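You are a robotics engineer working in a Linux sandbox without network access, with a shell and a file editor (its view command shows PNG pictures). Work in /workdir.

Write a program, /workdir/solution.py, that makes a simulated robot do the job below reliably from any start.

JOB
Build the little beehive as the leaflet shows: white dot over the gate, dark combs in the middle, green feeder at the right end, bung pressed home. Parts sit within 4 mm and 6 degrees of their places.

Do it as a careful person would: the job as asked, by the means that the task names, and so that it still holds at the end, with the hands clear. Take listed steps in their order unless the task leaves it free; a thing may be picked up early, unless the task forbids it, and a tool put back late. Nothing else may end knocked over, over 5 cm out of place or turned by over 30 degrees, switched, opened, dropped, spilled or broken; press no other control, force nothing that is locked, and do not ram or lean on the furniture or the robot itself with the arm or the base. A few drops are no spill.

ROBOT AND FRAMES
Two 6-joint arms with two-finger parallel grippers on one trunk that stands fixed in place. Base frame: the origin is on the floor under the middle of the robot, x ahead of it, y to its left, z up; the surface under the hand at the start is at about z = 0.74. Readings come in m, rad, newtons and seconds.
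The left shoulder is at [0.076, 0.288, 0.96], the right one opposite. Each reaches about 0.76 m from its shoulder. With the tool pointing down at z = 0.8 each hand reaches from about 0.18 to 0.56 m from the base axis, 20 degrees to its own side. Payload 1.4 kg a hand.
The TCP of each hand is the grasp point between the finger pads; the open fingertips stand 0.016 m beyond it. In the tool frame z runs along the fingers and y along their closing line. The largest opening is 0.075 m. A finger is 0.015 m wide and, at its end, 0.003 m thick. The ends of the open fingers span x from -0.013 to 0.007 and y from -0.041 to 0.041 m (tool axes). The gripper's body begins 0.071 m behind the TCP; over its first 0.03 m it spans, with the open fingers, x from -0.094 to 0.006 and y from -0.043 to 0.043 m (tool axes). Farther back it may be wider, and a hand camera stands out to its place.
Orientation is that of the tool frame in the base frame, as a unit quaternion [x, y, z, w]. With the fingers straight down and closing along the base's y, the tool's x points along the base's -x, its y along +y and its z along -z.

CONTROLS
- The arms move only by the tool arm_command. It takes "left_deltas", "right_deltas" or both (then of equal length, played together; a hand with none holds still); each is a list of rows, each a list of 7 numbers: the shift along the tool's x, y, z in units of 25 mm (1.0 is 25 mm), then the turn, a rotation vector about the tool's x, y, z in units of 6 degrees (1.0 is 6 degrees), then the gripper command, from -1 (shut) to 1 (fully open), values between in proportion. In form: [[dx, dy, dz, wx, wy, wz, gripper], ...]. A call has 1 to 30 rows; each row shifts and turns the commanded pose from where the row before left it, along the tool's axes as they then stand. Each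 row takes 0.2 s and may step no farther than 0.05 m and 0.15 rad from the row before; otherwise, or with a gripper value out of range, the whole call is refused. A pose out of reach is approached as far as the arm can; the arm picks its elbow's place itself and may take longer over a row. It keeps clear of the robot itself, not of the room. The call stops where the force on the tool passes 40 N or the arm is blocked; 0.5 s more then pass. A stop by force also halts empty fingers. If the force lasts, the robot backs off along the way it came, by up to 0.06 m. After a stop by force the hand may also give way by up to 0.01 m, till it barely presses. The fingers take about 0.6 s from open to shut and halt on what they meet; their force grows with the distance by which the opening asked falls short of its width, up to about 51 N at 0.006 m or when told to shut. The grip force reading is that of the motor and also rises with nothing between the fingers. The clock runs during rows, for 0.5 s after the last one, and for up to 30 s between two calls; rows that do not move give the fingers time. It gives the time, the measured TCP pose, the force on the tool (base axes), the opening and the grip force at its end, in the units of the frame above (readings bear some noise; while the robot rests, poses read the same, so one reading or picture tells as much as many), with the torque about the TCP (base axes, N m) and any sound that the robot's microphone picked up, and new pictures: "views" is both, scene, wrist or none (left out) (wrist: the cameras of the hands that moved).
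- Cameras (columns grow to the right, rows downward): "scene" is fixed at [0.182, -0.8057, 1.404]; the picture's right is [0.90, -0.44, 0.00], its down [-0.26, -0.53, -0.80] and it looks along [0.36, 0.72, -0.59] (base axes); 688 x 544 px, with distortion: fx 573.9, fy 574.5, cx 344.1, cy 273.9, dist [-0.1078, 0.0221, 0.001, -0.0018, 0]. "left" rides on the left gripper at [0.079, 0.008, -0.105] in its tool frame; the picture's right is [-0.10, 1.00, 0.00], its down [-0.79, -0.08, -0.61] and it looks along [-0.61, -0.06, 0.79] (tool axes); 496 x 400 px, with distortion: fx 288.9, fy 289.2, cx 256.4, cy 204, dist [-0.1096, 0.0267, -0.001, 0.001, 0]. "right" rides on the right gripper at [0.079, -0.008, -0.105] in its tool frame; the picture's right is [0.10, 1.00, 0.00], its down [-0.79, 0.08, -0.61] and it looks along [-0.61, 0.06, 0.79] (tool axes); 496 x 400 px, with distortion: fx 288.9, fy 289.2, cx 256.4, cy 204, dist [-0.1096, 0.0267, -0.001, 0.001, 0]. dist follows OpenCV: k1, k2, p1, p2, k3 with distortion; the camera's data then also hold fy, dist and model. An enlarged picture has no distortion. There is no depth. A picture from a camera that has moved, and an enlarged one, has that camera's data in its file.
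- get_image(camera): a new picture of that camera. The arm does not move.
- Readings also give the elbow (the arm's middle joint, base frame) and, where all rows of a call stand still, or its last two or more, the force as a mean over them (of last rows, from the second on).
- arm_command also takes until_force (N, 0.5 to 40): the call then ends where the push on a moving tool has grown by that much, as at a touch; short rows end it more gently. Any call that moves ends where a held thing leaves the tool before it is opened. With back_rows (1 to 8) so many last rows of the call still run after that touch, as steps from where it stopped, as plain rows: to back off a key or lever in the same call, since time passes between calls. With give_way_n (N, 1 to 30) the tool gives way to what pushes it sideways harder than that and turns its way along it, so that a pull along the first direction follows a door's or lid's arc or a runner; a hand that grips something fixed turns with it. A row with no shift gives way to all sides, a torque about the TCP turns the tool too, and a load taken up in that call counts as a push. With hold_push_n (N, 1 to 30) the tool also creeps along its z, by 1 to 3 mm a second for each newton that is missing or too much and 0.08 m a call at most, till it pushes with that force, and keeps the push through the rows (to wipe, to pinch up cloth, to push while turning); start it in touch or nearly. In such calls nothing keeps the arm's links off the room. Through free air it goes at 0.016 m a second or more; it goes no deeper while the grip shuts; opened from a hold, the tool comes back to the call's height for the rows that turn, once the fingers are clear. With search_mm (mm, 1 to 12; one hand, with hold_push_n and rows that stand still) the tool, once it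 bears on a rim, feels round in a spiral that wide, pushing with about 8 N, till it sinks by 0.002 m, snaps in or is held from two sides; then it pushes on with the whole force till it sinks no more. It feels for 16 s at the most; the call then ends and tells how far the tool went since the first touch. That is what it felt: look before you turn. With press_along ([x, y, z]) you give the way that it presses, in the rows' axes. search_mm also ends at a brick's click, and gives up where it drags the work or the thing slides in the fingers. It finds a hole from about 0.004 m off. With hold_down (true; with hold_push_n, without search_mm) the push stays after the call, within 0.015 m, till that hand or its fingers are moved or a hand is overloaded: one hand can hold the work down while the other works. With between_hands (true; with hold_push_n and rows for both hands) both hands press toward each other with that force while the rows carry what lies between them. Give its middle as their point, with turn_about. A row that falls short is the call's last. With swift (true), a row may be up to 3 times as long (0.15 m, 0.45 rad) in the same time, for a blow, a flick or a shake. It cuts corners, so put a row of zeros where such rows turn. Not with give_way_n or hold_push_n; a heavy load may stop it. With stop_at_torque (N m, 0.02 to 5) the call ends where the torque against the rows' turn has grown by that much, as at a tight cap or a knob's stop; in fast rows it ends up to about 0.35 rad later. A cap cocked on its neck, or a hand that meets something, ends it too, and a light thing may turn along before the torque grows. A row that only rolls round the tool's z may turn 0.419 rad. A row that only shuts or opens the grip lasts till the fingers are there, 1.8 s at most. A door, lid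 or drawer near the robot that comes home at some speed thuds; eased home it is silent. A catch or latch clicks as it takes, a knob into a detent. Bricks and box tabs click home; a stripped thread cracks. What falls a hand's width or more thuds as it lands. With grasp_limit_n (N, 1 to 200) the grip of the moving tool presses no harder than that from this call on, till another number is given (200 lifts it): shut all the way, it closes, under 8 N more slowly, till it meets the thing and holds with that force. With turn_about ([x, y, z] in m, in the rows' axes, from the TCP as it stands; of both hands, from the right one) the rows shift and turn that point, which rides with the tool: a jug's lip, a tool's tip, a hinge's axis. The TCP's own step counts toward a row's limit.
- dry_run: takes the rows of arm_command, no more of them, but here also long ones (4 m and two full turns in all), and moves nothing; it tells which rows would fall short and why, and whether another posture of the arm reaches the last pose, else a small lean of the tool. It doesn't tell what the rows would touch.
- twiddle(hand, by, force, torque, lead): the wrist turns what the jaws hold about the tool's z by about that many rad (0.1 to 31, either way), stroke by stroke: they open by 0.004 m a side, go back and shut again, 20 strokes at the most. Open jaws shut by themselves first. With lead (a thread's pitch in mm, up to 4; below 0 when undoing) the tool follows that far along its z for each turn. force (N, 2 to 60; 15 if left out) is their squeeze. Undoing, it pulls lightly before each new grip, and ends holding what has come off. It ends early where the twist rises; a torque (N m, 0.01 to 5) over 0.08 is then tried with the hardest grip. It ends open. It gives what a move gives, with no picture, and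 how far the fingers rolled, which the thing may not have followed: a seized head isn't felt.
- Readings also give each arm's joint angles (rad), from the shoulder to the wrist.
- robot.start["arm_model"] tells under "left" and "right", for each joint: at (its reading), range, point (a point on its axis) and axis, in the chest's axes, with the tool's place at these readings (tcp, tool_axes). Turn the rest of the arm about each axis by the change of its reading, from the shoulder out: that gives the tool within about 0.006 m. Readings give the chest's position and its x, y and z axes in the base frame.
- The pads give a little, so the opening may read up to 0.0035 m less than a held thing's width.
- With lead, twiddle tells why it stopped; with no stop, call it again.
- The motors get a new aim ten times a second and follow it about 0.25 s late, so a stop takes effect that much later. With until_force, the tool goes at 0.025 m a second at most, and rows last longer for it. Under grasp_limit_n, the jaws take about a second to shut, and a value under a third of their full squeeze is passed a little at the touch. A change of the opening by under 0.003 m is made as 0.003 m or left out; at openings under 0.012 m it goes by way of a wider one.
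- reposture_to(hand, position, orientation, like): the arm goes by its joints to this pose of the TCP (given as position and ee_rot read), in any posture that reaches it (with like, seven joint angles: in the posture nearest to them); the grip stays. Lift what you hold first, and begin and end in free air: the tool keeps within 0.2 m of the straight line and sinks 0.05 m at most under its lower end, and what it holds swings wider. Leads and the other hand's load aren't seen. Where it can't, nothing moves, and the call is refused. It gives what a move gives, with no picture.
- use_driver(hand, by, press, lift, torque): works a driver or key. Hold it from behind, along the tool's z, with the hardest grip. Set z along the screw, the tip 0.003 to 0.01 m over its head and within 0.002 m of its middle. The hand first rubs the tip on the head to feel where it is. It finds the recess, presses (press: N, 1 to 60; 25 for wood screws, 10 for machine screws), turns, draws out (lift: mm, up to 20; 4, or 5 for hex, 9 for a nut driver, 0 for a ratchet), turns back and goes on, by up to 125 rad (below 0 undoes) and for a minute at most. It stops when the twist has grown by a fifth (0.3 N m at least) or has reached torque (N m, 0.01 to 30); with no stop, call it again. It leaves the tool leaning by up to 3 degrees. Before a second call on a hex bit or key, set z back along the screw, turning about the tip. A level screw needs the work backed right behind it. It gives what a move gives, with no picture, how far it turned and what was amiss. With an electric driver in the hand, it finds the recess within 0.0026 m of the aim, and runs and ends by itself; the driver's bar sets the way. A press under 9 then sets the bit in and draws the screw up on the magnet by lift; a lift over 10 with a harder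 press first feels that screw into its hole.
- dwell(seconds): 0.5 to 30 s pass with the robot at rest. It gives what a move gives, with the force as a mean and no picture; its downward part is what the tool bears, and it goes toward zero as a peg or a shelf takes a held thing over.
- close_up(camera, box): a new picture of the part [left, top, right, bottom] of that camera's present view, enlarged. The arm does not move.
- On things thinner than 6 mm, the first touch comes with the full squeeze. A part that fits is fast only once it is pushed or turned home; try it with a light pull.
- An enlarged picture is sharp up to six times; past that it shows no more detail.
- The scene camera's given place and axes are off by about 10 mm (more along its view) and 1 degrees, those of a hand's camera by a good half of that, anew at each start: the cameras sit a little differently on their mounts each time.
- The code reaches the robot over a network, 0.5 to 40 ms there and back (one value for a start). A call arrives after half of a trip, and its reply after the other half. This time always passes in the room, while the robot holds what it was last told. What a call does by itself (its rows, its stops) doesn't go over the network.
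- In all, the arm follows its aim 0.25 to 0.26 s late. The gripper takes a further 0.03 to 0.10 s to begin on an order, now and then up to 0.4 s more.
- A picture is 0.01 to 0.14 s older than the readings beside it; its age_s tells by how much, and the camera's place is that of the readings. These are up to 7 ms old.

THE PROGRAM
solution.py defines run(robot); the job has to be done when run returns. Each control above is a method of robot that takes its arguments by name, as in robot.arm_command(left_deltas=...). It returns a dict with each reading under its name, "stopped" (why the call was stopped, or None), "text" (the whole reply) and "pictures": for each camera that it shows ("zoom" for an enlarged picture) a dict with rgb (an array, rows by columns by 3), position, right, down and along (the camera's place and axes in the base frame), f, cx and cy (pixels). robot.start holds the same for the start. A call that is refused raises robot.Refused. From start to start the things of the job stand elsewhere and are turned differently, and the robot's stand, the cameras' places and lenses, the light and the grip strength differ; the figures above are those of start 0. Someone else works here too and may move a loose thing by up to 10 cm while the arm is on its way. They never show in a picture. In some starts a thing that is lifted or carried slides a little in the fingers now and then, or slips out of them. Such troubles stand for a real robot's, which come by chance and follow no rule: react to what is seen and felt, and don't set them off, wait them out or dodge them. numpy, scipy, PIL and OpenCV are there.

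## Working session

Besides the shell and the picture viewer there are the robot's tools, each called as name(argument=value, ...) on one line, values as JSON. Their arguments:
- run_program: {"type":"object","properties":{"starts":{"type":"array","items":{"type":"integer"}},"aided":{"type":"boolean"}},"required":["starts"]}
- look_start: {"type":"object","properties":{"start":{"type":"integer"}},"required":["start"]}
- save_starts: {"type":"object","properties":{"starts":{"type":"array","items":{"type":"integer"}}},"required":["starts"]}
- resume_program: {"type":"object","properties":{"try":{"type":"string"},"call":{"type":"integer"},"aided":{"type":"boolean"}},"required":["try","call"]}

Start 0 reads:
time_s: 0.0
left_position: [0.3235, 0.0801, 0.9585]
left_ee_rot: [0.006, 1.0, 0.003, 0.002]
left_wrist_force: [0.1, 0.4, -0.1]
left_torque: [-0.01, -0.01, -0.02]
left_finger_gap: 0.075
left_gripper_force: 0.0
left_joint angles: [0.625, 0.414, 0.0, 1.408, 1.319, 1.578, 0.613]
left_elbow: [0.1619, 0.226, 1.2018]
right_position: [0.3339, -0.2091, 0.9793]
right_ee_rot: [-0.004, 1.0, 0.005, -0.003]
right_wrist_force: [0.8, -1.1, -0.5]
right_torque: [0.0, -0.02, -0.03]
right_finger_gap: 0.075
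right_gripper_force: 0.1
right_joint angles: [0.274, 0.225, 0.0, 1.578, 1.34, 1.56, 0.269]
right_elbow: [0.1359, -0.2792, 1.217]
chest position: [0.0, 0.0001, 0.9603]
chest axes: [[1.0, 0.0, 0.0], [0.0, 1.0, 0.0], [0.0, 0.0, 1.0]]
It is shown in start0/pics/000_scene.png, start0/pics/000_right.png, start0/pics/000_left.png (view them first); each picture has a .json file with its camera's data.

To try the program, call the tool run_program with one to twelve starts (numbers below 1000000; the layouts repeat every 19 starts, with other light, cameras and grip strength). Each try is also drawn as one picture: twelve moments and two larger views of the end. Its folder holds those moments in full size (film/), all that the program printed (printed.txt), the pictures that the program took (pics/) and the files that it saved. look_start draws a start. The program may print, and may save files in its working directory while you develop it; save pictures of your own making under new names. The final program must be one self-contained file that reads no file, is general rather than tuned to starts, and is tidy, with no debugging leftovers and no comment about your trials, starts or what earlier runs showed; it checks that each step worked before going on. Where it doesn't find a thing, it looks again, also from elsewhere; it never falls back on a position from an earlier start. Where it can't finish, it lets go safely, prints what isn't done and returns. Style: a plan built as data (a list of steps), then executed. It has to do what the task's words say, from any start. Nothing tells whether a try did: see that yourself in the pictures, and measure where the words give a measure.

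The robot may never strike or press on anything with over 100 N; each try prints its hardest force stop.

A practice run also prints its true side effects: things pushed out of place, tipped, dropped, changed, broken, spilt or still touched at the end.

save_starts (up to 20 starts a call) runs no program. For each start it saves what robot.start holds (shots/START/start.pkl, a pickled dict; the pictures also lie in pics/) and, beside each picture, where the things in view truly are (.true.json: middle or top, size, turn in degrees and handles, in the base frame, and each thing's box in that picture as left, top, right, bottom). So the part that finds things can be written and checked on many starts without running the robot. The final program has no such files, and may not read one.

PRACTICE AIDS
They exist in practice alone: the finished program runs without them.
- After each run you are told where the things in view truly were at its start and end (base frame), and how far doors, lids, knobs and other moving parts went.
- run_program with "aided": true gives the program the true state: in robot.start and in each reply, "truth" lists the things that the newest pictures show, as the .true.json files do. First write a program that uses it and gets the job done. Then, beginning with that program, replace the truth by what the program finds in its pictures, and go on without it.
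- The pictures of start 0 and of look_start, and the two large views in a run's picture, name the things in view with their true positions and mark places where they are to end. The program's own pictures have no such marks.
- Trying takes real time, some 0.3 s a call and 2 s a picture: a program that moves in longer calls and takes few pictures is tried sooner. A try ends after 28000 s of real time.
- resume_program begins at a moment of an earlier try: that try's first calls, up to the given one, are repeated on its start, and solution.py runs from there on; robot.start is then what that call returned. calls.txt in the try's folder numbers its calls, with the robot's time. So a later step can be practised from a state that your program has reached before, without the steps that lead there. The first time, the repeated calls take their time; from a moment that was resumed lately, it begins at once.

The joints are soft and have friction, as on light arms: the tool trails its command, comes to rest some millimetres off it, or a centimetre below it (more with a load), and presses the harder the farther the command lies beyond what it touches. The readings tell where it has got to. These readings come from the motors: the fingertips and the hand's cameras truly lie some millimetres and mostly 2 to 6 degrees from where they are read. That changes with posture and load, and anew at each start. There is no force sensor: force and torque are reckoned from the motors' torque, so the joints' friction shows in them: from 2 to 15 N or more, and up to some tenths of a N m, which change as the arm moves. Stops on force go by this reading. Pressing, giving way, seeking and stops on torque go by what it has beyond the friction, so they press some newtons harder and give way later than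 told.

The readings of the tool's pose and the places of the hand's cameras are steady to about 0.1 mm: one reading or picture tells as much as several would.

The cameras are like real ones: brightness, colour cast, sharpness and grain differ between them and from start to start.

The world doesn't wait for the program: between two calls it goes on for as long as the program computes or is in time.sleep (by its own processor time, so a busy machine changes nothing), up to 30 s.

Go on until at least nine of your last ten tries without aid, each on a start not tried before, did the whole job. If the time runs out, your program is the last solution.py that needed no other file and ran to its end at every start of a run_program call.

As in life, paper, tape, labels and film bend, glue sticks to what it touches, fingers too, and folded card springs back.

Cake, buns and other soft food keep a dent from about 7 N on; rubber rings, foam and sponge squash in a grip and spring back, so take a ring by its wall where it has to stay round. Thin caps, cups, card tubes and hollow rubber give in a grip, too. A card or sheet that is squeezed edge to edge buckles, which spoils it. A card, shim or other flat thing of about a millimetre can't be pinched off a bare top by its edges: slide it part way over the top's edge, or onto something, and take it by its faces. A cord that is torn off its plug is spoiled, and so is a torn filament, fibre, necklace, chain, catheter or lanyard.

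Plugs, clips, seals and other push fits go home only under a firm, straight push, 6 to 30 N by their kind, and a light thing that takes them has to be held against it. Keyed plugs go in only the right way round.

```bash
cd /workdir; ls -laR . | head -50; cat start0/pics/*.json; nproc; free -g; python3 -c "import numpy, scipy, cv2, PIL; print(numpy.__version__, scipy.__version__, cv2.__version__, PIL.__version__)"; python3 --version
```

```text
.:
total 16
drwxr-xr-x  4 agent agent 4096 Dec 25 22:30 .
drwxr-xr-x 22 root  root  4096 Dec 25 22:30 ..
drwxr-xr-x  2 agent agent 4096 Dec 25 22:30 pics
drwxr-xr-x  3 agent agent 4096 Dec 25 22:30 start0

./pics:
total 8
drwxr-xr-x 2 agent agent 4096 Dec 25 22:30 .
drwxr-xr-x 4 agent agent 4096 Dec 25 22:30 ..

./start0:
total 12
drwxr-xr-x 3 agent agent 4096 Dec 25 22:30 .
drwxr-xr-x 4 agent agent 4096 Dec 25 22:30 ..
drwxr-xr-x 2 agent agent 4096 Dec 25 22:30 pics

./start0/pics:
total 1060
drwxr-xr-x 2 agent agent   4096 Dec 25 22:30 .
drwxr-xr-x 3 agent agent   4096 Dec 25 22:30 ..
-rw-r--r-- 1 agent agent    271 Jan  1  1970 000_left.json
-rw-r--r-- 1 agent agent 266010 Jan  1  1970 000_left.png
-rw-r--r-- 1 agent agent    276 Jan  1  1970 000_right.json
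-rw-r--r-- 1 agent agent 273805 Jan  1  1970 000_right.png
-rw-r--r-- 1 agent agent    272 Jan  1  1970 000_scene.json
-rw-r--r-- 1 agent agent 523724 Jan  1  1970 000_scene.png
{"position": [0.243, 0.0873, 1.0628], "right": [0.1102, 0.9939, 0.0066], "down": [0.784, -0.091, 0.6141], "along": [0.611, -0.0625, -0.7892], "f": 288.9, "cx": 256.4, "cy": 204.0, "fy": 289.2, "dist": [-0.1096, 0.0267, -0.001, 0.001, 0], "model": "radial", "age_s": 0.03}{"position": [0.2557, -0.2185, 1.0843], "right": [-0.1033, 0.9946, 0.0108], "down": [0.7902, 0.0754, 0.6083], "along": [0.6041, 0.0714, -0.7937], "f": 288.9, "cx": 256.4, "cy": 204.0, "fy": 289.2, "dist": [-0.1096, 0.0267, -0.001, 0.001, 0], "model": "radial", "age_s": 0.037}{"position": [0.182, -0.8057, 1.404], "right": [0.896, -0.444, 0.0], "down": [-0.2642, -0.5331, -0.8037], "along": [0.3569, 0.7202, -0.595], "f": 573.9, "cx": 344.1, "cy": 273.9, "fy": 574.5, "dist": [-0.1078, 0.0221, 0.001, -0.0018, 0], "model": "radial", "age_s": 0.034}2
               total        used        free      shared  buff/cache   available
Mem:               3           0           3           0           0           3
Swap:              0           0           0
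2.3.5 1.16.1 4.12.0 12.3.0
Python 3.13.15
```

View /workdir/start0/pics/000_scene.png

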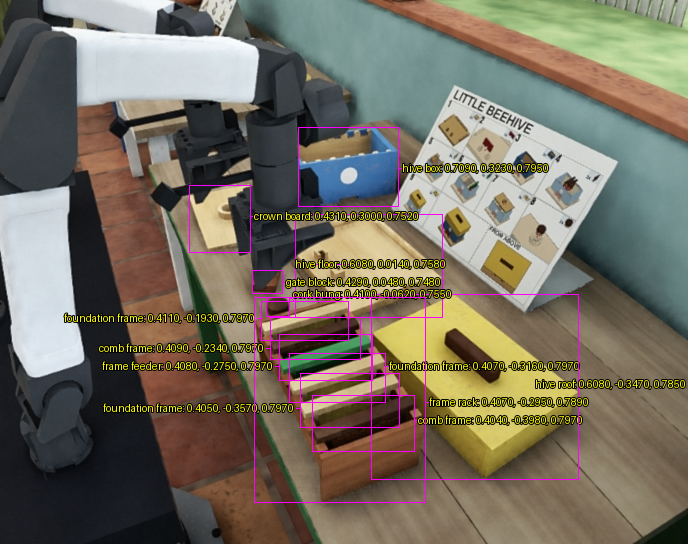

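View /workdir/start0/pics/000_right.png

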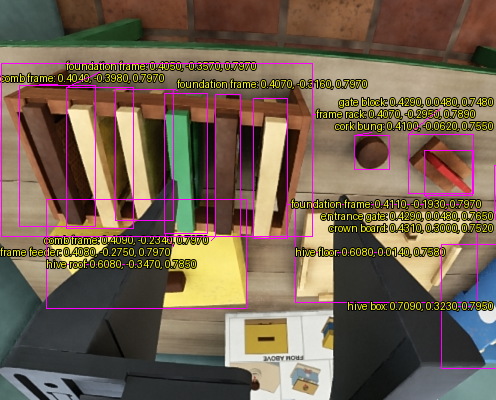

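View /workdir/start0/pics/000_left.png

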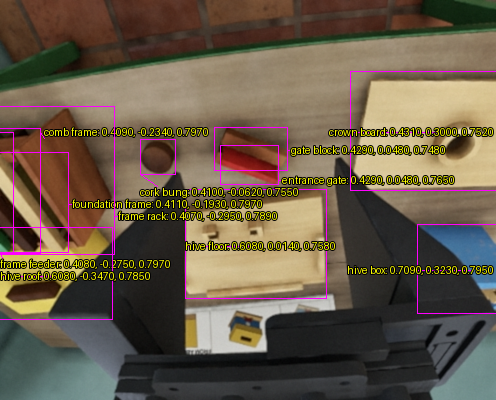

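save_starts(starts=[0,1,2,3,4,5,6,7,8,9,10,11,12,13,14,15,16,17,18])

```text
shots/0: start.pkl, pics/000_scene.true.json, pics/000_right.true.json, pics/000_left.true.json
shots/1: start.pkl, pics/000_scene.true.json, pics/000_right.true.json, pics/000_left.true.json
shots/2: start.pkl, pics/000_scene.true.json, pics/000_right.true.json, pics/000_left.true.json
shots/3: start.pkl, pics/000_scene.true.json, pics/000_right.true.json, pics/000_left.true.json
shots/4: start.pkl, pics/000_scene.true.json, pics/000_right.true.json, pics/000_left.true.json
shots/5: start.pkl, pics/000_scene.true.json, pics/000_right.true.json, pics/000_left.true.json
shots/6: start.pkl, pics/000_scene.true.json, pics/000_right.true.json, pics/000_left.true.json
shots/7: start.pkl, pics/000_scene.true.json, pics/000_right.true.json, pics/000_left.true.json
shots/8: start.pkl, pics/000_scene.true.json, pics/000_right.true.json, pics/000_left.true.json
shots/9: start.pkl, pics/000_scene.true.json, pics/000_right.true.json, pics/000_left.true.json
shots/10: start.pkl, pics/000_scene.true.json, pics/000_right.true.json, pics/000_left.true.json
shots/11: start.pkl, pics/000_scene.true.json, pics/000_right.true.json, pics/000_left.true.json
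shots/12: start.pkl, pics/000_scene.true.json, pics/000_right.true.json, pics/000_left.true.json
shots/13: start.pkl, pics/000_scene.true.json, pics/000_right.true.json, pics/000_left.true.json
shots/14: start.pkl, pics/000_scene.true.json, pics/000_right.true.json, pics/000_left.true.json
shots/15: start.pkl, pics/000_scene.true.json, pics/000_right.true.json, pics/000_left.true.json
shots/16: start.pkl, pics/000_scene.true.json, pics/000_right.true.json, pics/000_left.true.json
shots/17: start.pkl, pics/000_scene.true.json, pics/000_right.true.json, pics/000_left.true.json
shots/18: start.pkl, pics/000_scene.true.json, pics/000_right.true.json, pics/000_left.true.json
```

```bash
cd /workdir; cat > solution.py <<'EOF'
import numpy as np, pickle
from PIL import Image
def run(robot):
    s = robot.start
    for k,v in s.items():
        if k not in ('pictures',): print(k, v)
    for i,box in enumerate([[390,80,620,320],[420,80,540,190],[500,110,620,220],[400,150,520,260],[470,190,590,310]]):
        r = robot.close_up(camera='scene', box=box)
        print(r['text'])
        p = r['pictures']['zoom']
        print({k:v for k,v in p.items() if k!='rgb'}, p['rgb'].shape)
        Image.fromarray(p['rgb']).save('z%d.png'%i)
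EOF
```

```text
(no output)
```

run_program(starts=[0], aided=true)

```text
start 0: the program ran to its end; ended at 1 s after 5 calls; force stops 0; side effects: none; picture: runs/002_start0/film.png
truly, at the start (base frame, m): hive floor middle [0.608, 0.014, 0.758], turned -86.0 degrees; entrance gate middle [0.429, 0.048, 0.765], turned -120.0 degrees; hive box middle [0.709, 0.323, 0.795], turned -7.0 degrees; foundation frame middle [0.411, -0.193, 0.797], turned -92.0 degrees; foundation frame middle [0.407, -0.316, 0.797], turned -92.0 degrees; comb frame middle [0.409, -0.234, 0.797], turned -92.0 degrees; comb frame middle [0.404, -0.398, 0.797], turned -92.0 degrees; foundation frame middle [0.405, -0.357, 0.797], turned -92.0 degrees; frame feeder middle [0.408, -0.275, 0.797], turned -92.0 degrees; crown board middle [0.431, 0.3, 0.752], turned -94.0 degrees; hive roof middle [0.608, -0.347, 0.785], turned -82.0 degrees; cork bung middle [0.41, -0.062, 0.755], turned -102.0 degrees; frame rack middle [0.407, -0.295, 0.789], turned -92.0 degrees; gate block middle [0.429, 0.048, 0.748], turned -120.0 degrees
truly, at the end (base frame, m): hive floor middle [0.608, 0.014, 0.758], turned -86.0 degrees; entrance gate middle [0.429, 0.048, 0.765], turned -120.0 degrees; hive box middle [0.709, 0.323, 0.795], turned -7.0 degrees; foundation frame middle [0.411, -0.193, 0.797], turned -92.0 degrees; foundation frame middle [0.407, -0.316, 0.797], turned -92.0 degrees; comb frame middle [0.409, -0.234, 0.797], turned -92.0 degrees; comb frame middle [0.404, -0.398, 0.797], turned -92.0 degrees; foundation frame middle [0.405, -0.357, 0.797], turned -92.0 degrees; frame feeder middle [0.408, -0.275, 0.797], turned -92.0 degrees; crown board middle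 [0.431, 0.3, 0.752], turned -94.0 degrees; hive roof middle [0.608, -0.347, 0.785], turned -82.0 degrees; cork bung middle [0.41, -0.062, 0.755], turned -102.0 degrees; frame rack middle [0.407, -0.295, 0.789], turned -92.0 degrees; gate block middle [0.429, 0.048, 0.748], turned -120.0 degrees
11, 0.0], [0.8111, -0.5849, -0.0002], [-0.0038, -0.0056, 1.0]], 'slides': [False, False, False, False, False, False, False], 'tcp': [0.3235, 0.0801, -0.0016], 'tool_axes': [[-0.9999, 0.012, -0.0038], [0.012, 0.9999, 0.0057], [0.0038, 0.0056, -1.0]]}, 'right': {'at': [0.27437, 0.2255, 0.0, 1.57743, 1.34094, 1.55998, 0.26808], 'range': [[-2.58309, 3.01942], [-1.53589, 2.05949], [0.0, 0.0], [0.03491, 3.05433], [-1.53589, 1.53589], [0.03491, 3.10669], [-2.05949, 2.05949]], 'point': [[0.06, -0.3, -0.0409], [0.0792, -0.2946, 0.0], [0.0792, -0.2946, 0.0], [0.1361, -0.2786, 0.2573], [0.3789, -0.2102, 0.2593], [0.4167, -0.1996, 0.1852], [0.3785, -0.2099, 0.15]], 'axis': [[0.0, 0.0, 1.0], [-0.2709, 0.9626, 0.0], [0.0, 0.0, 0.0], [-0.2709, 0.9626, 0.0], [-0.2709, 0.9626, 0.0], [-0.9626, -0.2709, 0.0024], [-0.0052, 0.0097, -0.9999]], 'slides': [False, False, False, False, False, False, False], 'tcp': [0.3339, -0.209, 0.0193], 'tool_axes': [[-1.0, -0.0064, 0.0051], [-0.0063, 0.9999, 0.0097], [-0.0052, 0.0097, -0.9999]]}}
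2.17 times; it has an f, cx and cy of its own
{'position': array([ 0.182 , -0.8057,  1.404 ]), 'right': array([ 0.896, -0.444,  0.   ]), 'down': array([-0.2642, -0.5331, -0.8037]), 'along': array([ 0.3569,  0.7202, -0.595 ]), 'f': 1247.0, 'cx': -18.7, 'cy': 438.7, 'age_s': 0.04} (541, 688, 3)
4.71 times; it has an f, cx and cy of its own
{'position': array([ 0.182 , -0.8057,  1.404 ]), 'right': array([ 0.896, -0.444,  0.   ]), 'down': array([-0.2642, -0.5331, -0.8037]), 'along': array([ 0.3569,  0.7202, -0.595 ]), 'f': 2703.8, 'cx': -310.7, 'cy': 938.4, 'age_s': 0.04} (541, 688, 3)
4.68 times; it has an f, cx and cy of its own
{'position': array([ 0.182 , -0.8057,  1.404 ]), 'right': array([ 0.896, -0.444,  0.   ]), 'down': array([-0.2642, -0.5331, -0.8037]), 'along': array([ 0.3569,  0.7202, -0.595 ]), 'f': 2685.7, 'cx': -695.4, 'cy': 796.0, 'age_s': 0.04} (541, 688, 3)
4.83 times; it has an f, cx and cy of its own
{'position': array([ 0.182 , -0.8057,  1.404 ]), 'right': array([ 0.896, -0.444,  0.   ]), 'down': array([-0.2642, -0.5331, -0.8037]), 'along': array([ 0.3569,  0.7202, -0.595 ]), 'f': 2772.5, 'cx': -223.9, 'cy': 608.5, 'age_s': 0.016} (541, 688, 3)
4.41 times; it has an f, cx and cy of its own
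{'position': array([ 0.182 , -0.8057,  1.404 ]), 'right': array([ 0.896, -0.444,  0.   ]), 'down': array([-0.2642, -0.5331, -0.8037]), 'along': array([ 0.3569,  0.7202, -0.595 ]), 'f': 2530.8, 'cx': -491.7, 'cy': 379.2, 'age_s': 0.039} (541, 688, 3)
```

```bash
cd /workdir; ls -R runs/002_start0 | head -50; cat runs/002_start0/printed.txt | head -60; cat shots/0/pics/000_scene.true.json; ls shots/0 shots/0/pics
```

```text
runs/002_start0:
calls.txt
film
film.png
pics
printed.txt
solution.py
z0.png
z1.png
z2.png
z3.png
z4.png

runs/002_start0/film:
00_0s.png
01_0s.png
02_0s.png
03_0s.png
04_0s.png
05_0s.png
06_1s.png
07_1s.png
08_1s.png
09_1s.png
10_1s.png
11_1s.png

runs/002_start0/pics:
000_left.json
000_left.png
000_right.json
000_right.png
000_scene.json
000_scene.png
001_zoom.json
001_zoom.png
002_zoom.json
002_zoom.png
003_zoom.json
003_zoom.png
004_zoom.json
004_zoom.png
005_zoom.json
005_zoom.png
stopped None
text time_s: 0.0
left_position: [0.3235, 0.0801, 0.9585]
left_ee_rot: [0.006, 1.0, 0.003, 0.002]
left_wrist_force: [0.1, 0.4, -0.1]
left_torque: [-0.01, -0.01, -0.02]
left_finger_gap: 0.075
left_gripper_force: 0.0
left_joint angles: [0.625, 0.414, 0.0, 1.408, 1.319, 1.578, 0.613]
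left_elbow: [0.1619, 0.226, 1.2018]
right_position: [0.3339, -0.2091, 0.9793]
right_ee_rot: [-0.004, 1.0, 0.005, -0.003]
right_wrist_force: [0.8, -1.1, -0.5]
right_torque: [0.0, -0.02, -0.03]
right_finger_gap: 0.075
right_gripper_force: 0.1
right_joint angles: [0.274, 0.225, 0.0, 1.578, 1.34, 1.56, 0.269]
right_elbow: [0.1359, -0.2792, 1.217]
chest position: [0.0, 0.0001, 0.9603]
chest axes: [[1.0, 0.0, 0.0], [0.0, 1.0, 0.0], [0.0, 0.0, 1.0]]
time_s 0.0
left_position [0.3235, 0.0801, 0.9585]
left_ee_rot [0.006, 1.0, 0.003, 0.002]
left_wrist_force [0.1, 0.4, -0.1]
left_torque [-0.01, -0.01, -0.02]
left_finger_gap 0.075
left_gripper_force 0.0
left_joint angles [0.625, 0.414, 0.0, 1.408, 1.319, 1.578, 0.613]
left_elbow [0.1619, 0.226, 1.2018]
right_position [0.3339, -0.2091, 0.9793]
right_ee_rot [-0.004, 1.0, 0.005, -0.003]
right_wrist_force [0.8, -1.1, -0.5]
right_torque [0.0, -0.02, -0.03]
right_finger_gap 0.075
right_gripper_force 0.1
right_joint angles [0.274, 0.225, 0.0, 1.578, 1.34, 1.56, 0.269]
right_elbow [0.1359, -0.2792, 1.217]
chest position [0.0, 0.0001, 0.9603]
chest axes [[1.0, 0.0, 0.0], [0.0, 1.0, 0.0], [0.0, 0.0, 1.0]]
truth [{'name': 'hive floor', 'centre': [0.608, 0.014, 0.758], 'size': [0.262, 0.206, 0.036], 'yaw': -86.0, 'tilt': 0, 'foot_top_z': [0.74, 0.776]}, {'name': 'entrance gate', 'centre': [0.429, 0.048, 0.765], 'size': [0.07, 0.008, 0.038], 'yaw': -120.0, 'tilt': 0, 'foot_top_z': [0.746, 0.784]}, {'name': 'hive box', 'centre': [0.709, 0.323, 0.795], 'size': [0.236, 0.146, 0.11], 'yaw': -7.0, 'tilt': 0, 'foot_top_z': [0.74, 0.85]}, {'name': 'foundation frame', 'centre': [0.411, -0.193, 0.797], 'size': [0.018, 0.132, 0.097], 'yaw': -92.0, 'tilt': 0, 'foot_top_z': [0.749, 0.846]}, {'name': 'foundation frame', 'centre': [0.407, -0.316, 0.797], 'size':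 [0.018, 0.132, 0.097], 'yaw': -92.0, 'tilt': 0, 'foot_top_z': [0.749, 0.846]}, {'name': 'comb frame', 'centre': [0.409, -0.234, 0.797], 'size': [0.02, 0.132, 0.097], 'yaw': -92.0, 'tilt': 0, 'foot_top_z': [0.749, 0.846]}, {'name': 'comb frame', 'centre': [0.404, -0.398, 0.797], 'size': [0.02, 0.132, 0.097], 'yaw': -92.0, 'tilt': 0, 'foot_top_z': [0.749, 0.846]}, {'name': 'foundation frame', 'centre': [0.405, -0.357, 0.797], 'size': [0.018, 0.132, 0.097], 'yaw': -92.0, 'tilt': 0, 'foot_top_z': [0.749, 0.846]}, {'name': 'frame feeder', 'centre': [0.408, -0.275, 0.797], 'size': [0.022, 0.132, 0.097], 'yaw': -92.0, 'tilt': 0, 'foot_top_z': [0.749, 0.846]}, {'name': 'crown board', 'centre': [0.431, 0.3, 0.752], 'size': [0.236, 0.146, 0.024], 'yaw': -94.0, 'tilt': 0, 'foot_top_z': [0.74, 0.764]}, {'name': 'hive roof', 'centre': [0.608, -0.347, 0.785], 'size': [0.261, 0.171, 0.09], 'yaw': -82.0, 'tilt': 0, 'foot_top_z': [0.74, 0.83]}, {'name': 'cork bung', 'centre': [0.41, -0.062, 0.755], 'size': [0.038, 0.038, 0.03], 'yaw': -102.0, 'tilt': 0, 'foot_top_z': [0.74, 0.77]}, {'name': 'frame rack', 'centre': [0.407, -0.295, 0.789], 'size': [0.266, 0.14, 0.098], 'yaw': -92.0, 'tilt': 0, 'foot_top_z': [0.74, 0.838]}, {'name': 'gate block', 'centre': [0.429, 0.048, 0.748], 'size': [0.08, 0.044, 0.016], 'yaw': -120.0, 'tilt': 0, 'foot_top_z': [0.74, 0.756]}]
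arm_model {'left': {'at': [0.62483, 0.41382, 0.0, 1.40831, 1.31964, 1.5776, 0.61279], 'range': [[-2.58309, 3.01942], [-1.53589, 2.05949], [0.0, 0.0], [0.03491, 3.05433], [-1.53589, 1.53589], [0.03491, 3.10669], [-2.05949, 2.05949]], 'point': [[0.06, 0.3, -0.0409], [0.0762, 0.2883, 0.0], [0.0762, 0.2883, 0.0], [0.1623, 0.2262, 0.2417], [0.3669, 0.0787, 0.2389], [0.3989, 0.0556, 0.1649], [0.367, 0.0789, 0.1296]], 'axis': [[0.0, 0.0, -1.0], [0.5849, 0.8111, 0.0], [0.0, 0.0, 0.0], [0.5849, 0.8111, 0.0], [0.5849, 0.8111, 0.0], [0.8111, -0.5849, -0.0002], [-0.0038, -0.0056, 1.0]], 'slides': [False, False, False, False, False, False, False], 'tcp': [0.3235, 0.0801, -0.0016], 'tool_axes': [[-0.9999, 0.012, -0.0038], [0.012, 0.9999, 0.0057], [0.0038, 0.0056, -1.0]]}, 'right': {'at': [0.27437, 0.2255, 0.0, 1.57743, 1.34094, 1.55998, 0.26808], 'range': [[-2.58309, 3.01942], [-1.53589, 2.05949], [0.0, 0.0], [0.03491, 3.05433], [-1.53589, 1.53589], [0.03491, 3.10669], [-2.05949, 2.05949]], 'point': [[0.06, -0.3, -0.0409], [0.0792, -0.2946, 0.0], [0.0792, -0.2946, 0.0], [0.1361, -0.2786, 0.2573], [0.3789, -0.2102, 0.2593], [0.4167, -0.1996, 0.1852], [0.3785, -0.2099, 0.15]], 'axis': [[0.0, 0.0, 1.0], [-0.2709, 0.9626, 0.0], [0.0, 0.0, 0.0], [-0.2709, 0.9626, 0.0], [-0.2709, 0.9626, 0.0], [-0.9626, -0.2709, 0.0024], [-0.0052, 0.0097, -0.9999]], 'slides': [False, False, False, False, False, False, False], 'tcp': [0.3339, -0.209, 0.0193], 'tool_axes': [[-1.0, -0.0064, 0.0051], [-0.0063, 0.9999, 0.0097], [-0.0052, 0.0097, -0.9999]]}}
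2.17 times; it has an f, cx and cy of its own
{'position': array([ 0.182 , -0.8057,  1.404 ]), 'right': array([ 0.896, -0.444,  0.   ]), 'down': array([-0.2642, -0.5331, -0.8037]), 'along': array([ 0.3569,  0.7202, -0.595 ]), 'f': 1247.0, 'cx': -18.7, 'cy': 438.7, 'age_s': 0.04} (541, 688, 3)
4.71 times; it has an f, cx and cy of its own
{'position': array([ 0.182 , -0.8057,  1.404 ]), 'right': array([ 0.896, -0.444,  0.   ]), 'down': array([-0.2642, -0.5331, -0.8037]), 'along': array([ 0.3569,  0.7202, -0.595 ]), 'f': 2703.8, 'cx': -310.7, 'cy': 938.4, 'age_s': 0.04} (541, 688, 3)
4.68 times; it has an f, cx and cy of its own
{'position': array([ 0.182 , -0.8057,  1.404 ]), 'right': array([ 0.896, -0.444,  0.   ]), 'down': array([-0.2642, -0.5331, -0.8037]), 'along': array([ 0.3569,  0.7202, -0.595 ]), 'f': 2685.7, 'cx': -695.4, 'cy': 796.0, 'age_s': 0.04} (541, 688, 3)
4.83 times; it has an f, cx and cy of its own
{'position': array([ 0.182 , -0.8057,  1.404 ]), 'right': array([ 0.896, -0.444,  0.   ]), 'down': array([-0.2642, -0.5331, -0.8037]), 'along': array([ 0.3569,  0.7202, -0.595 ]), 'f': 2772.5, 'cx': -223.9, 'cy': 608.5, 'age_s': 0.016} (541, 688, 3)
4.41 times; it has an f, cx and cy of its own
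{'position': array([ 0.182 , -0.8057,  1.404 ]), 'right': array([ 0.896, -0.444,  0.   ]), 'down': array([-0.2642, -0.5331, -0.8037]), 'along': array([ 0.3569,  0.7202, -0.595 ]), 'f': 2530.8, 'cx': -491.7, 'cy': 379.2, 'age_s': 0.039} (541, 688, 3)
{"time_s": 0.0, "things": [{"name": "hive floor", "centre": [0.608, 0.014, 0.758], "size": [0.262, 0.206, 0.036], "yaw": -86.0, "tilt": 0, "foot_top_z": [0.74, 0.776], "box": [295, 214, 442, 317]}, {"name": "entrance gate", "centre": [0.429, 0.048, 0.765], "size": [0.07, 0.008, 0.038], "yaw": -120.0, "tilt": 0, "foot_top_z": [0.746, 0.784]}, {"name": "hive box", "centre": [0.709, 0.323, 0.795], "size": [0.236, 0.146, 0.11], "yaw": -7.0, "tilt": 0, "foot_top_z": [0.74, 0.85], "box": [298, 127, 398, 206]}, {"name": "foundation frame", "centre": [0.411, -0.193, 0.797], "size": [0.018, 0.132, 0.097], "yaw": -92.0, "tilt": 0, "foot_top_z": [0.749, 0.846], "box": [261, 301, 348, 340]}, {"name": "foundation frame", "centre": [0.407, -0.316, 0.797], "size": [0.018, 0.132, 0.097], "yaw": -92.0, "tilt": 0, "foot_top_z": [0.749, 0.846], "box": [289, 353, 385, 402]}, {"name": "comb frame", "centre": [0.409, -0.234, 0.797], "size": [0.02, 0.132, 0.097], "yaw": -92.0, "tilt": 0, "foot_top_z": [0.749, 0.846], "box": [270, 317, 360, 359]}, {"name": "comb frame", "centre": [0.404, -0.398, 0.797], "size": [0.02, 0.132, 0.097], "yaw": -92.0, "tilt": 0, "foot_top_z": [0.749, 0.846], "box": [312, 395, 414, 451]}, {"name": "foundation frame", "centre": [0.405, -0.357, 0.797], "size": [0.018, 0.132, 0.097], "yaw": -92.0, "tilt": 0, "foot_top_z": [0.749, 0.846], "box": [300, 373, 399, 427]}, {"name": "frame feeder", "centre": [0.408, -0.275, 0.797], "size": [0.022, 0.132, 0.097], "yaw": -92.0, "tilt": 0, "foot_top_z": [0.749, 0.846], "box": [279, 334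, 372, 380]}, {"name": "crown board", "centre": [0.431, 0.3, 0.752], "size": [0.236, 0.146, 0.024], "yaw": -94.0, "tilt": 0, "foot_top_z": [0.74, 0.764], "box": [189, 185, 250, 252]}, {"name": "hive roof", "centre": [0.608, -0.347, 0.785], "size": [0.261, 0.171, 0.09], "yaw": -82.0, "tilt": 0, "foot_top_z": [0.74, 0.83], "box": [371, 294, 578, 479]}, {"name": "cork bung", "centre": [0.41, -0.062, 0.755], "size": [0.038, 0.038, 0.03], "yaw": -102.0, "tilt": 0, "foot_top_z": [0.74, 0.77], "box": [266, 297, 289, 316]}, {"name": "frame rack", "centre": [0.407, -0.295, 0.789], "size": [0.266, 0.14, 0.098], "yaw": -92.0, "tilt": 0, "foot_top_z": [0.74, 0.838], "box": [254, 297, 425, 502]}, {"name": "gate block", "centre": [0.429, 0.048, 0.748], "size": [0.08, 0.044, 0.016], "yaw": -120.0, "tilt": 0, "foot_top_z": [0.74, 0.756], "box": [252, 270, 282, 293]}]}shots/0:
pics
start.pkl

shots/0/pics:
000_left.json
000_left.png
000_left.true.json
000_right.json
000_right.png
000_right.true.json
000_scene.json
000_scene.png
000_scene.true.json
```

View /workdir/runs/002_start0/z0.png

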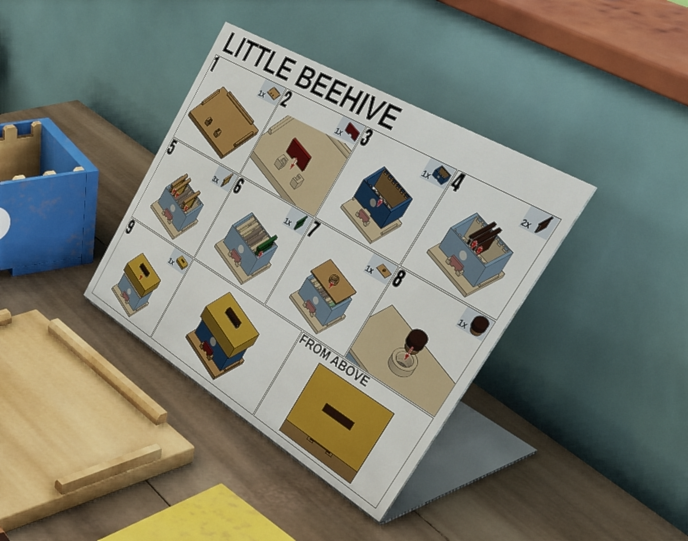

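View /workdir/runs/002_start0/film.png

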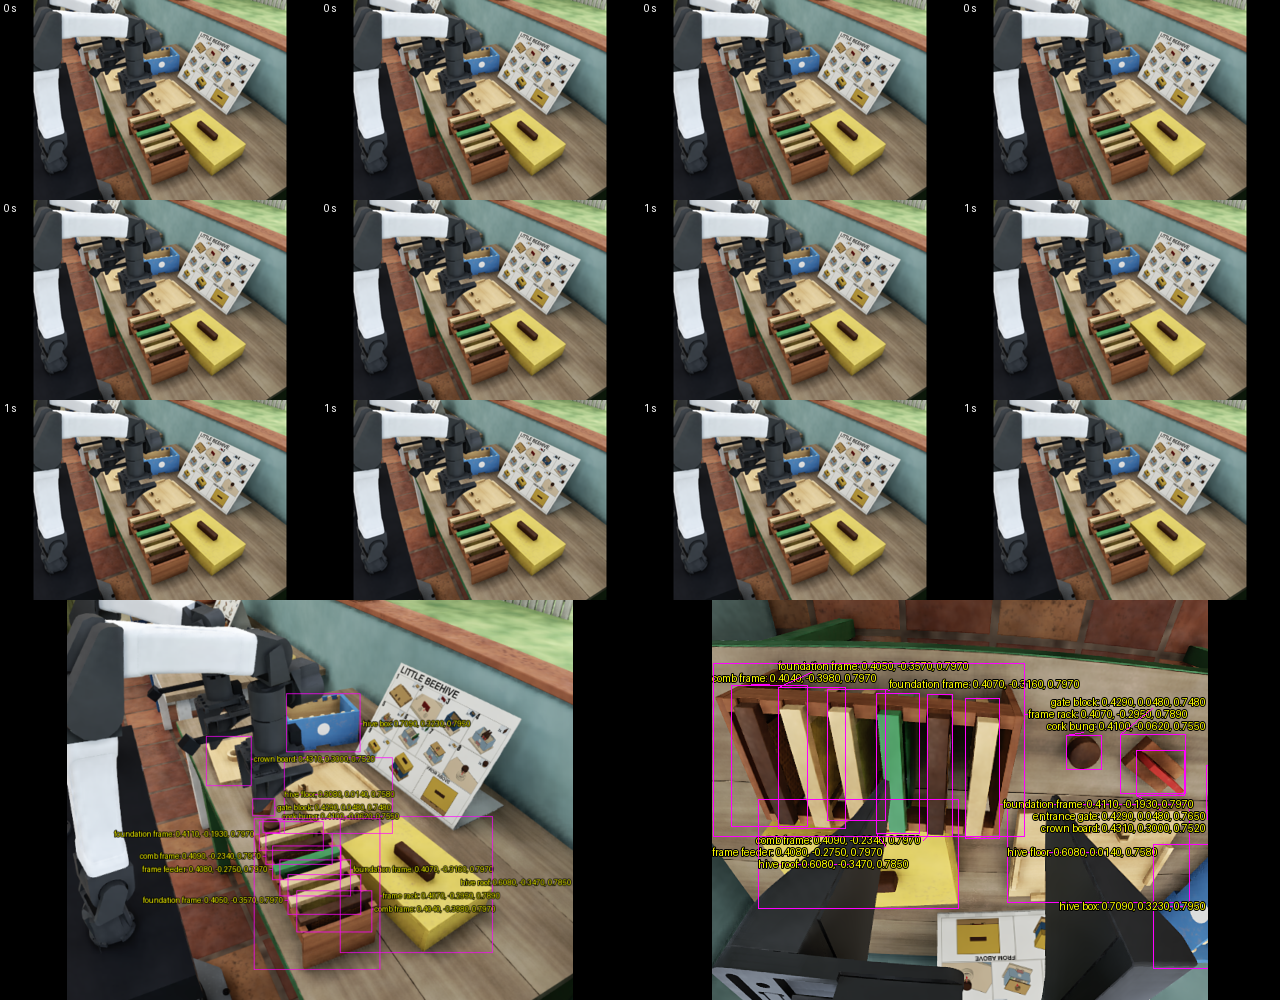

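View /workdir/runs/002_start0/z1.png

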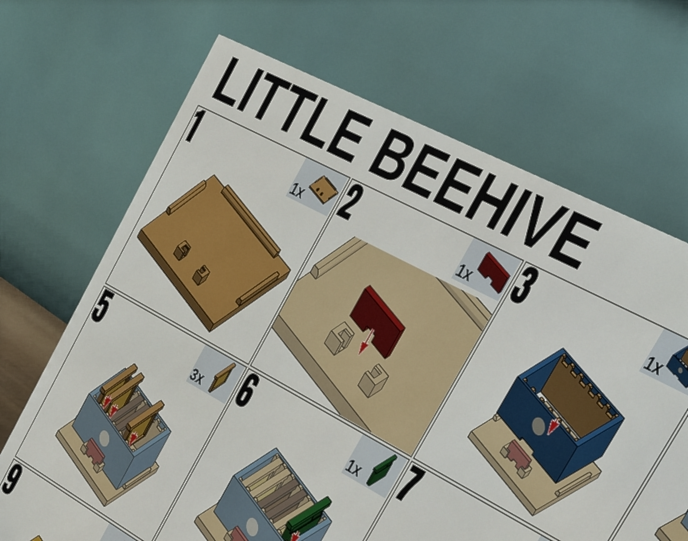

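View /workdir/runs/002_start0/z2.png

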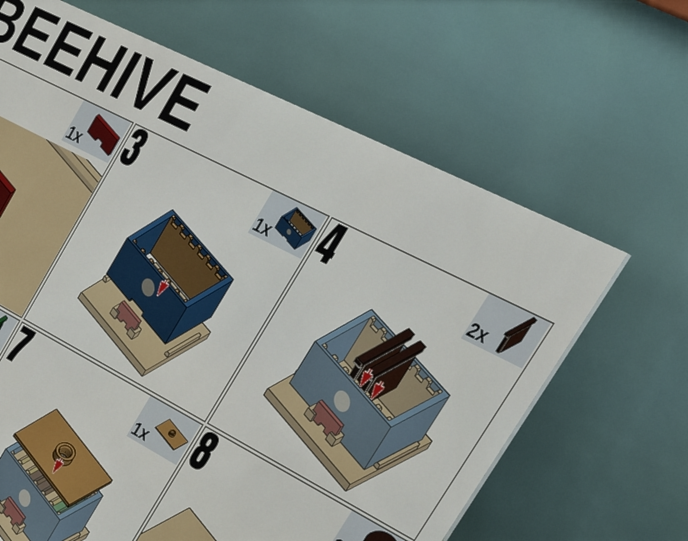

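View /workdir/runs/002_start0/z3.png

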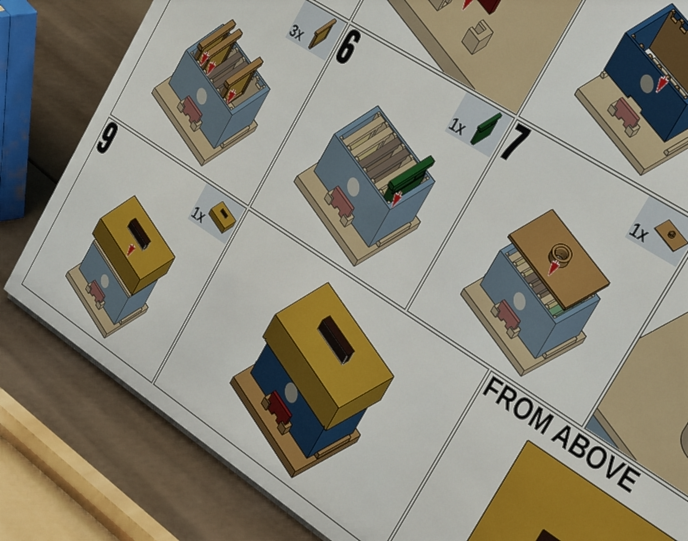

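```bash
cd /workdir; cat > lay.py <<'EOF'
import json,glob,pickle
import numpy as np
from PIL import Image
for s in range(19):
    d={}
    allt=[]
    for c in ['scene','left','right']:
        for t in json.load(open(f'shots/{s}/pics/000_{c}.true.json'))['things']:
            key=(t['name'],tuple(t['centre']))
            d[key]=t
    st=pickle.load(open(f'shots/{s}/start.pkl','rb'))
    print('---',s, st['left_position'], st['right_position'], st['chest position'], np.round(st['pictures']['scene']['position'],3))
    fr=[]
    for (n,c),t in sorted(d.items()):
        if 'frame' in n and 'rack' not in n:
            fr.append((c[1],n[:2] if 'feeder' not in n else 'FE'))
            continue
        print('   %-14s'%n,c,t['yaw'], t['size'] if s<2 else '', end=';')
    print('\n  ',[f[1] for f in sorted(fr)])
ims=[Image.open(f'shots/{s}/pics/000_scene.png').resize((458,362)) for s in range(19)]
for k in range(2):
    W=Image.new('RGB',(458*4,362*3))
    for i,im in enumerate(ims[k*12:k*12+12]): W.paste(im,((i%4)*458,(i//4)*362))
    W.save(f'/tmp/all{k}.png')
EOF
python3 lay.py
```

```text
--- 0 [0.3235, 0.0801, 0.9585] [0.3339, -0.2091, 0.9793] [0.0, 0.0001, 0.9603] [ 0.182 -0.806  1.404]
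   cork bung      (0.41, -0.062, 0.755) -102.0 [0.038, 0.038, 0.03];   crown board    (0.431, 0.3, 0.752) -94.0 [0.236, 0.146, 0.024];   entrance gate  (0.429, 0.048, 0.765) -120.0 [0.07, 0.008, 0.038];   frame rack     (0.407, -0.295, 0.789) -92.0 [0.266, 0.14, 0.098];   gate block     (0.429, 0.048, 0.748) -120.0 [0.08, 0.044, 0.016];   hive box       (0.709, 0.323, 0.795) -7.0 [0.236, 0.146, 0.11];   hive floor     (0.608, 0.014, 0.758) -86.0 [0.262, 0.206, 0.036];   hive roof      (0.608, -0.347, 0.785) -82.0 [0.261, 0.171, 0.09];
   ['co', 'fo', 'fo', 'FE', 'co', 'fo']
--- 1 [0.2673, 0.055, 0.9598] [0.3271, -0.2195, 0.9937] [0.0, 0.0001, 0.96] [ 0.063 -0.781  1.422]
   cork bung      (0.353, -0.035, 0.755) 42.0 [0.038, 0.038, 0.03];   crown board    (0.396, 0.323, 0.752) -88.0 [0.236, 0.146, 0.024];   entrance gate  (0.359, 0.118, 0.765) -87.0 [0.07, 0.008, 0.038];   frame rack     (0.365, -0.305, 0.789) -88.0 [0.266, 0.14, 0.098];   gate block     (0.359, 0.118, 0.748) -87.0 [0.08, 0.044, 0.016];   hive box       (0.586, 0.338, 0.795) 88.0 [0.236, 0.146, 0.11];   hive floor     (0.567, -0.016, 0.758) 9.0 [0.262, 0.206, 0.036];   hive roof      (0.582, -0.344, 0.785) -79.0 [0.261, 0.171, 0.09];
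   ['co', 'fo', 'fo', 'FE', 'co', 'fo']
--- 2 [0.3073, 0.1227, 0.9566] [0.3414, -0.1959, 0.9579] [-0.0001, -0.0001, 0.96] [ 0.006 -0.904  1.714]
   cork bung      (0.368, -0.006, 0.755) -134.0 ;   crown board    (0.471, 0.355, 0.752) -98.0 ;   entrance gate  (0.412, 0.152, 0.765) -94.0 ;   frame rack     (0.403, -0.27, 0.789) -91.0 ;   gate block     (0.412, 0.152, 0.748) -94.0 ;   hive box       (0.713, 0.446, 0.795) -137.0 ;   hive floor     (0.616, 0.057, 0.758) -80.0 ;   hive roof      (0.619, -0.284, 0.785) -94.0 ;
   ['co', 'fo', 'fo', 'FE', 'co', 'fo']
--- 3 [0.3178, 0.1027, 0.9583] [0.3545, -0.1704, 0.9587] [-0.0001, 0.0, 0.96] [ 0.039 -1.068  2.197]
   cork bung      (0.402, -0.002, 0.755) -118.0 ;   crown board    (0.505, 0.386, 0.752) -103.0 ;   entrance gate  (0.479, 0.104, 0.765) -86.0 ;   frame rack     (0.45, -0.233, 0.789) -90.0 ;   gate block     (0.479, 0.104, 0.748) -86.0 ;   hive box       (0.699, 0.39, 0.795) 89.0 ;   hive floor     (0.652, 0.007, 0.758) -95.0 ;   hive roof      (0.819, -0.305, 0.785) -2.0 ;
   ['co', 'fo', 'fo', 'FE', 'co', 'fo']
--- 4 [0.2986, 0.146, 0.9807] [0.2561, -0.4672, 0.9566] [0.0002, -0.0001, 0.9601] [ 0.387 -0.619  1.686]
   cork bung      (0.437, -0.005, 0.755) 174.0 ;   crown board    (0.471, 0.385, 0.752) -80.0 ;   entrance gate  (0.472, 0.191, 0.765) -118.0 ;   frame rack     (0.457, -0.236, 0.789) -93.0 ;   gate block     (0.472, 0.191, 0.748) -118.0 ;   hive box       (0.7, 0.332, 0.795) 70.0 ;   hive floor     (0.67, 0.003, 0.758) 98.0 ;   hive roof      (0.702, -0.339, 0.785) 90.0 ;
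   ['co', 'fo', 'fo', 'FE', 'co', 'fo']
--- 5 [0.3019, 0.1424, 0.9573] [0.3022, -0.1365, 1.0127] [-0.0001, -0.0, 0.9601] [ 0.131 -0.754  1.591]
   cork bung      (0.431, -0.026, 0.755) -151.0 ;   crown board    (0.415, 0.339, 0.752) -94.0 ;   entrance gate  (0.426, 0.059, 0.765) -83.0 ;   frame rack     (0.411, -0.252, 0.789) -96.0 ;   gate block     (0.426, 0.059, 0.748) -83.0 ;   hive box       (0.61, 0.371, 0.795) -83.0 ;   hive floor     (0.615, 0.051, 0.758) -88.0 ;   hive roof      (0.657, -0.375, 0.785) 124.0 ;
   ['co', 'fo', 'fo', 'FE', 'co', 'fo']
--- 6 [0.3042, 0.132, 1.0136] [0.3009, -0.1407, 1.005] [0.0, -0.0001, 0.96] [-0.003 -0.624  1.421]
   cork bung      (0.42, -0.023, 0.755) -63.0 ;   crown board    (0.462, 0.406, 0.752) -82.0 ;   entrance gate  (0.446, 0.116, 0.765) -87.0 ;   frame rack     (0.403, -0.262, 0.789) -90.0 ;   gate block     (0.446, 0.116, 0.748) -87.0 ;   hive box       (0.707, 0.457, 0.795) 13.0 ;   hive floor     (0.616, 0.041, 0.758) -83.0 ;   hive roof      (0.6, -0.269, 0.785) -79.0 ;
   ['co', 'fo', 'fo', 'FE', 'co', 'fo']
--- 7 [0.3121, 0.2442, 0.9923] [0.3015, -0.3988, 0.9558] [0.0, -0.0, 0.96] [ 0.164 -0.448  1.69 ]
   cork bung      (0.391, 0.064, 0.755) 34.0 ;   crown board    (0.464, 0.574, 0.752) -107.0 ;   entrance gate  (0.379, 0.235, 0.765) -93.0 ;   frame rack     (0.438, -0.119, 0.789) -87.0 ;   gate block     (0.379, 0.235, 0.748) -93.0 ;   hive box       (0.669, 0.513, 0.795) -94.0 ;   hive floor     (0.581, 0.208, 0.758) -84.0 ;   hive roof      (0.654, -0.131, 0.785) 103.0 ;
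   ['co', 'fo', 'fo', 'FE', 'co', 'fo']
--- 8 [0.3104, 0.1289, 0.9893] [0.2565, -0.4717, 0.9966] [0.0001, -0.0002, 0.96] [ 0.157 -0.689  2.029]
   cork bung      (0.478, -0.085, 0.755) 69.0 ;   crown board    (0.528, 0.34, 0.752) -90.0 ;   entrance gate  (0.48, 0.104, 0.765) -88.0 ;   frame rack     (0.521, -0.292, 0.789) -93.0 ;   gate block     (0.48, 0.104, 0.748) -88.0 ;   hive box       (0.737, 0.383, 0.795) 59.0 ;   hive floor     (0.664, 0.054, 0.758) -88.0 ;   hive roof      (0.785, -0.306, 0.785) 175.0 ;
   ['co', 'fo', 'fo', 'FE', 'co', 'fo']
--- 9 [0.3058, 0.1348, 0.9583] [0.3041, -0.1324, 0.9585] [-0.0, 0.0001, 0.9602] [-0.011  0.787  1.606]
   cork bung      (0.365, 0.043, 0.755) -30.0 ;   crown board    (0.362, 0.379, 0.752) -88.0 ;   entrance gate  (0.378, 0.164, 0.765) -89.0 ;   frame rack     (0.382, -0.202, 0.789) -86.0 ;   gate block     (0.378, 0.164, 0.748) -89.0 ;   hive box       (0.641, 0.508, 0.795) -140.0 ;   hive floor     (0.539, 0.1, 0.758) -85.0 ;   hive roof      (0.652, -0.267, 0.785) 7.0 ;
   ['co', 'fo', 'fo', 'FE', 'co', 'fo']
--- 10 [0.3324, 0.3266, 0.9579] [0.2983, -0.3994, 0.9557] [0.0, 0.0001, 0.9601] [ 0.121 -0.406  1.728]
   cork bung      (0.394, 0.049, 0.755) 107.0 ;   crown board    (0.375, 0.568, 0.752) -96.0 ;   entrance gate  (0.341, 0.191, 0.765) -104.0 ;   frame rack     (0.367, -0.137, 0.789) -96.0 ;   gate block     (0.341, 0.191, 0.748) -104.0 ;   hive box       (0.605, 0.484, 0.795) -88.0 ;   hive floor     (0.558, 0.176, 0.758) -94.0 ;   hive roof      (0.591, -0.151, 0.785) -99.0 ;
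   ['co', 'fo', 'fo', 'FE', 'co', 'fo']
--- 11 [0.2649, 0.0588, 0.9879] [0.2805, -0.1794, 1.0222] [0.0002, 0.0001, 0.9601] [-0.199 -1.234  1.932]
   cork bung      (0.297, -0.013, 0.755) 93.0 ;   crown board    (0.363, 0.295, 0.752) -94.0 ;   entrance gate  (0.382, -0.042, 0.765) -91.0 ;   frame rack     (0.373, -0.302, 0.789) -92.0 ;   gate block     (0.382, -0.042, 0.748) -91.0 ;   hive box       (0.599, 0.364, 0.795) 15.0 ;   hive floor     (0.55, 0.019, 0.758) -89.0 ;   hive roof      (0.607, -0.288, 0.785) -78.0 ;
   ['co', 'fo', 'fo', 'FE', 'co', 'fo']
--- 12 [0.3135, 0.107, 0.9599] [0.2433, -0.487, 0.958] [-0.0, -0.0, 0.9601] [ 0.272 -0.569  1.796]
   cork bung      (0.424, -0.147, 0.755) 13.0 ;   crown board    (0.473, 0.335, 0.752) -84.0 ;   entrance gate  (0.478, -0.002, 0.765) -72.0 ;   frame rack     (0.48, -0.324, 0.789) -92.0 ;   gate block     (0.478, -0.002, 0.748) -72.0 ;   hive box       (0.688, 0.391, 0.795) -110.0 ;   hive floor     (0.657, 0.002, 0.758) 87.0 ;   hive roof      (0.737, -0.389, 0.785) -57.0 ;
   ['co', 'fo', 'fo', 'FE', 'co', 'fo']
--- 13 [0.266, 0.0597, 0.9608] [0.3385, -0.1992, 0.9592] [0.0, -0.0, 0.96] [ 0.087 -0.664  1.697]
   cork bung      (0.372, -0.096, 0.755) -130.0 ;   crown board    (0.46, 0.356, 0.752) -122.0 ;   entrance gate  (0.392, 0.012, 0.765) -62.0 ;   frame rack     (0.426, -0.338, 0.789) -94.0 ;   gate block     (0.392, 0.012, 0.748) -62.0 ;   hive box       (0.714, 0.358, 0.795) -103.0 ;   hive floor     (0.6, -0.007, 0.758) -16.0 ;   hive roof      (0.711, -0.42, 0.785) -124.0 ;
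   ['co', 'fo', 'fo', 'FE', 'co', 'fo']
--- 14 [0.308, 0.1232, 0.9589] [0.2907, -0.1617, 1.0087] [-0.0, -0.0, 0.96] [ 0.003 -0.939  1.672]
   cork bung      (0.299, 0.032, 0.755) -84.0 ;   crown board    (0.41, 0.417, 0.752) 81.0 ;   entrance gate  (0.374, 0.077, 0.765) -97.0 ;   frame rack     (0.378, -0.287, 0.789) -86.0 ;   gate block     (0.374, 0.077, 0.748) -97.0 ;   hive box       (0.611, 0.351, 0.795) -92.0 ;   hive floor     (0.547, 0.054, 0.758) -86.0 ;   hive roof      (0.57, -0.274, 0.785) -89.0 ;
   ['co', 'fo', 'fo', 'FE', 'co', 'fo']
--- 15 [0.3084, 0.128, 0.9864] [0.2575, -0.4702, 0.9569] [-0.0001, -0.0001, 0.9599] [ 0.234 -0.6    1.632]
   cork bung      (0.465, -0.111, 0.755) -37.0 ;   crown board    (0.466, 0.406, 0.752) -89.0 ;   entrance gate  (0.364, 0.097, 0.765) -73.0 ;   frame rack     (0.466, -0.302, 0.789) -95.0 ;   gate block     (0.364, 0.097, 0.748) -73.0 ;   hive box       (0.658, 0.345, 0.795) -84.0 ;   hive floor     (0.601, 0.065, 0.758) 167.0 ;   hive roof      (0.665, -0.24, 0.785) -86.0 ;
   ['co', 'fo', 'fo', 'FE', 'co', 'fo']
--- 16 [0.3473, 0.1867, 0.9594] [0.2702, -0.4552, 1.0022] [-0.0, 0.0, 0.9601] [ 0.284 -0.627  1.69 ]
   cork bung      (0.5, 0.025, 0.755) 134.0 ;   crown board    (0.512, 0.395, 0.752) -91.0 ;   entrance gate  (0.533, 0.147, 0.765) -95.0 ;   frame rack     (0.52, -0.245, 0.789) -98.0 ;   gate block     (0.533, 0.147, 0.748) -95.0 ;   hive box       (0.723, 0.486, 0.795) 74.0 ;   hive floor     (0.697, 0.105, 0.758) -96.0 ;   hive roof      (0.748, -0.342, 0.785) -84.0 ;
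   ['co', 'fo', 'fo', 'FE', 'co', 'fo']
--- 17 [0.2646, 0.0703, 0.9861] [0.2453, -0.4853, 1.0214] [0.0, -0.0, 0.9601] [ 0.466 -0.718  1.628]
   cork bung      (0.432, 0.002, 0.755) -114.0 ;   crown board    (0.463, 0.312, 0.752) -91.0 ;   entrance gate  (0.486, 0.107, 0.765) -54.0 ;   frame rack     (0.468, -0.313, 0.789) -87.0 ;   gate block     (0.486, 0.107, 0.748) -54.0 ;   hive box       (0.708, 0.371, 0.795) 11.0 ;   hive floor     (0.674, 0.001, 0.758) 85.0 ;   hive roof      (0.701, -0.337, 0.785) -100.0 ;
   ['co', 'fo', 'fo', 'FE', 'co', 'fo']
--- 18 [0.2643, 0.0596, 0.9615] [0.2453, -0.4859, 0.9575] [0.0002, 0.0002, 0.9601] [ 0.361 -0.713  1.608]
   cork bung      (0.42, -0.118, 0.755) 88.0 ;   crown board    (0.504, 0.35, 0.752) -84.0 ;   entrance gate  (0.433, -0.015, 0.765) -98.0 ;   frame rack     (0.446, -0.31, 0.789) -90.0 ;   gate block     (0.433, -0.015, 0.748) -98.0 ;   hive box       (0.755, 0.321, 0.795) -175.0 ;   hive floor     (0.647, -0.008, 0.758) 167.0 ;   hive roof      (0.642, -0.39, 0.785) -85.0 ;
   ['co', 'fo', 'fo', 'FE', 'co', 'fo']
```

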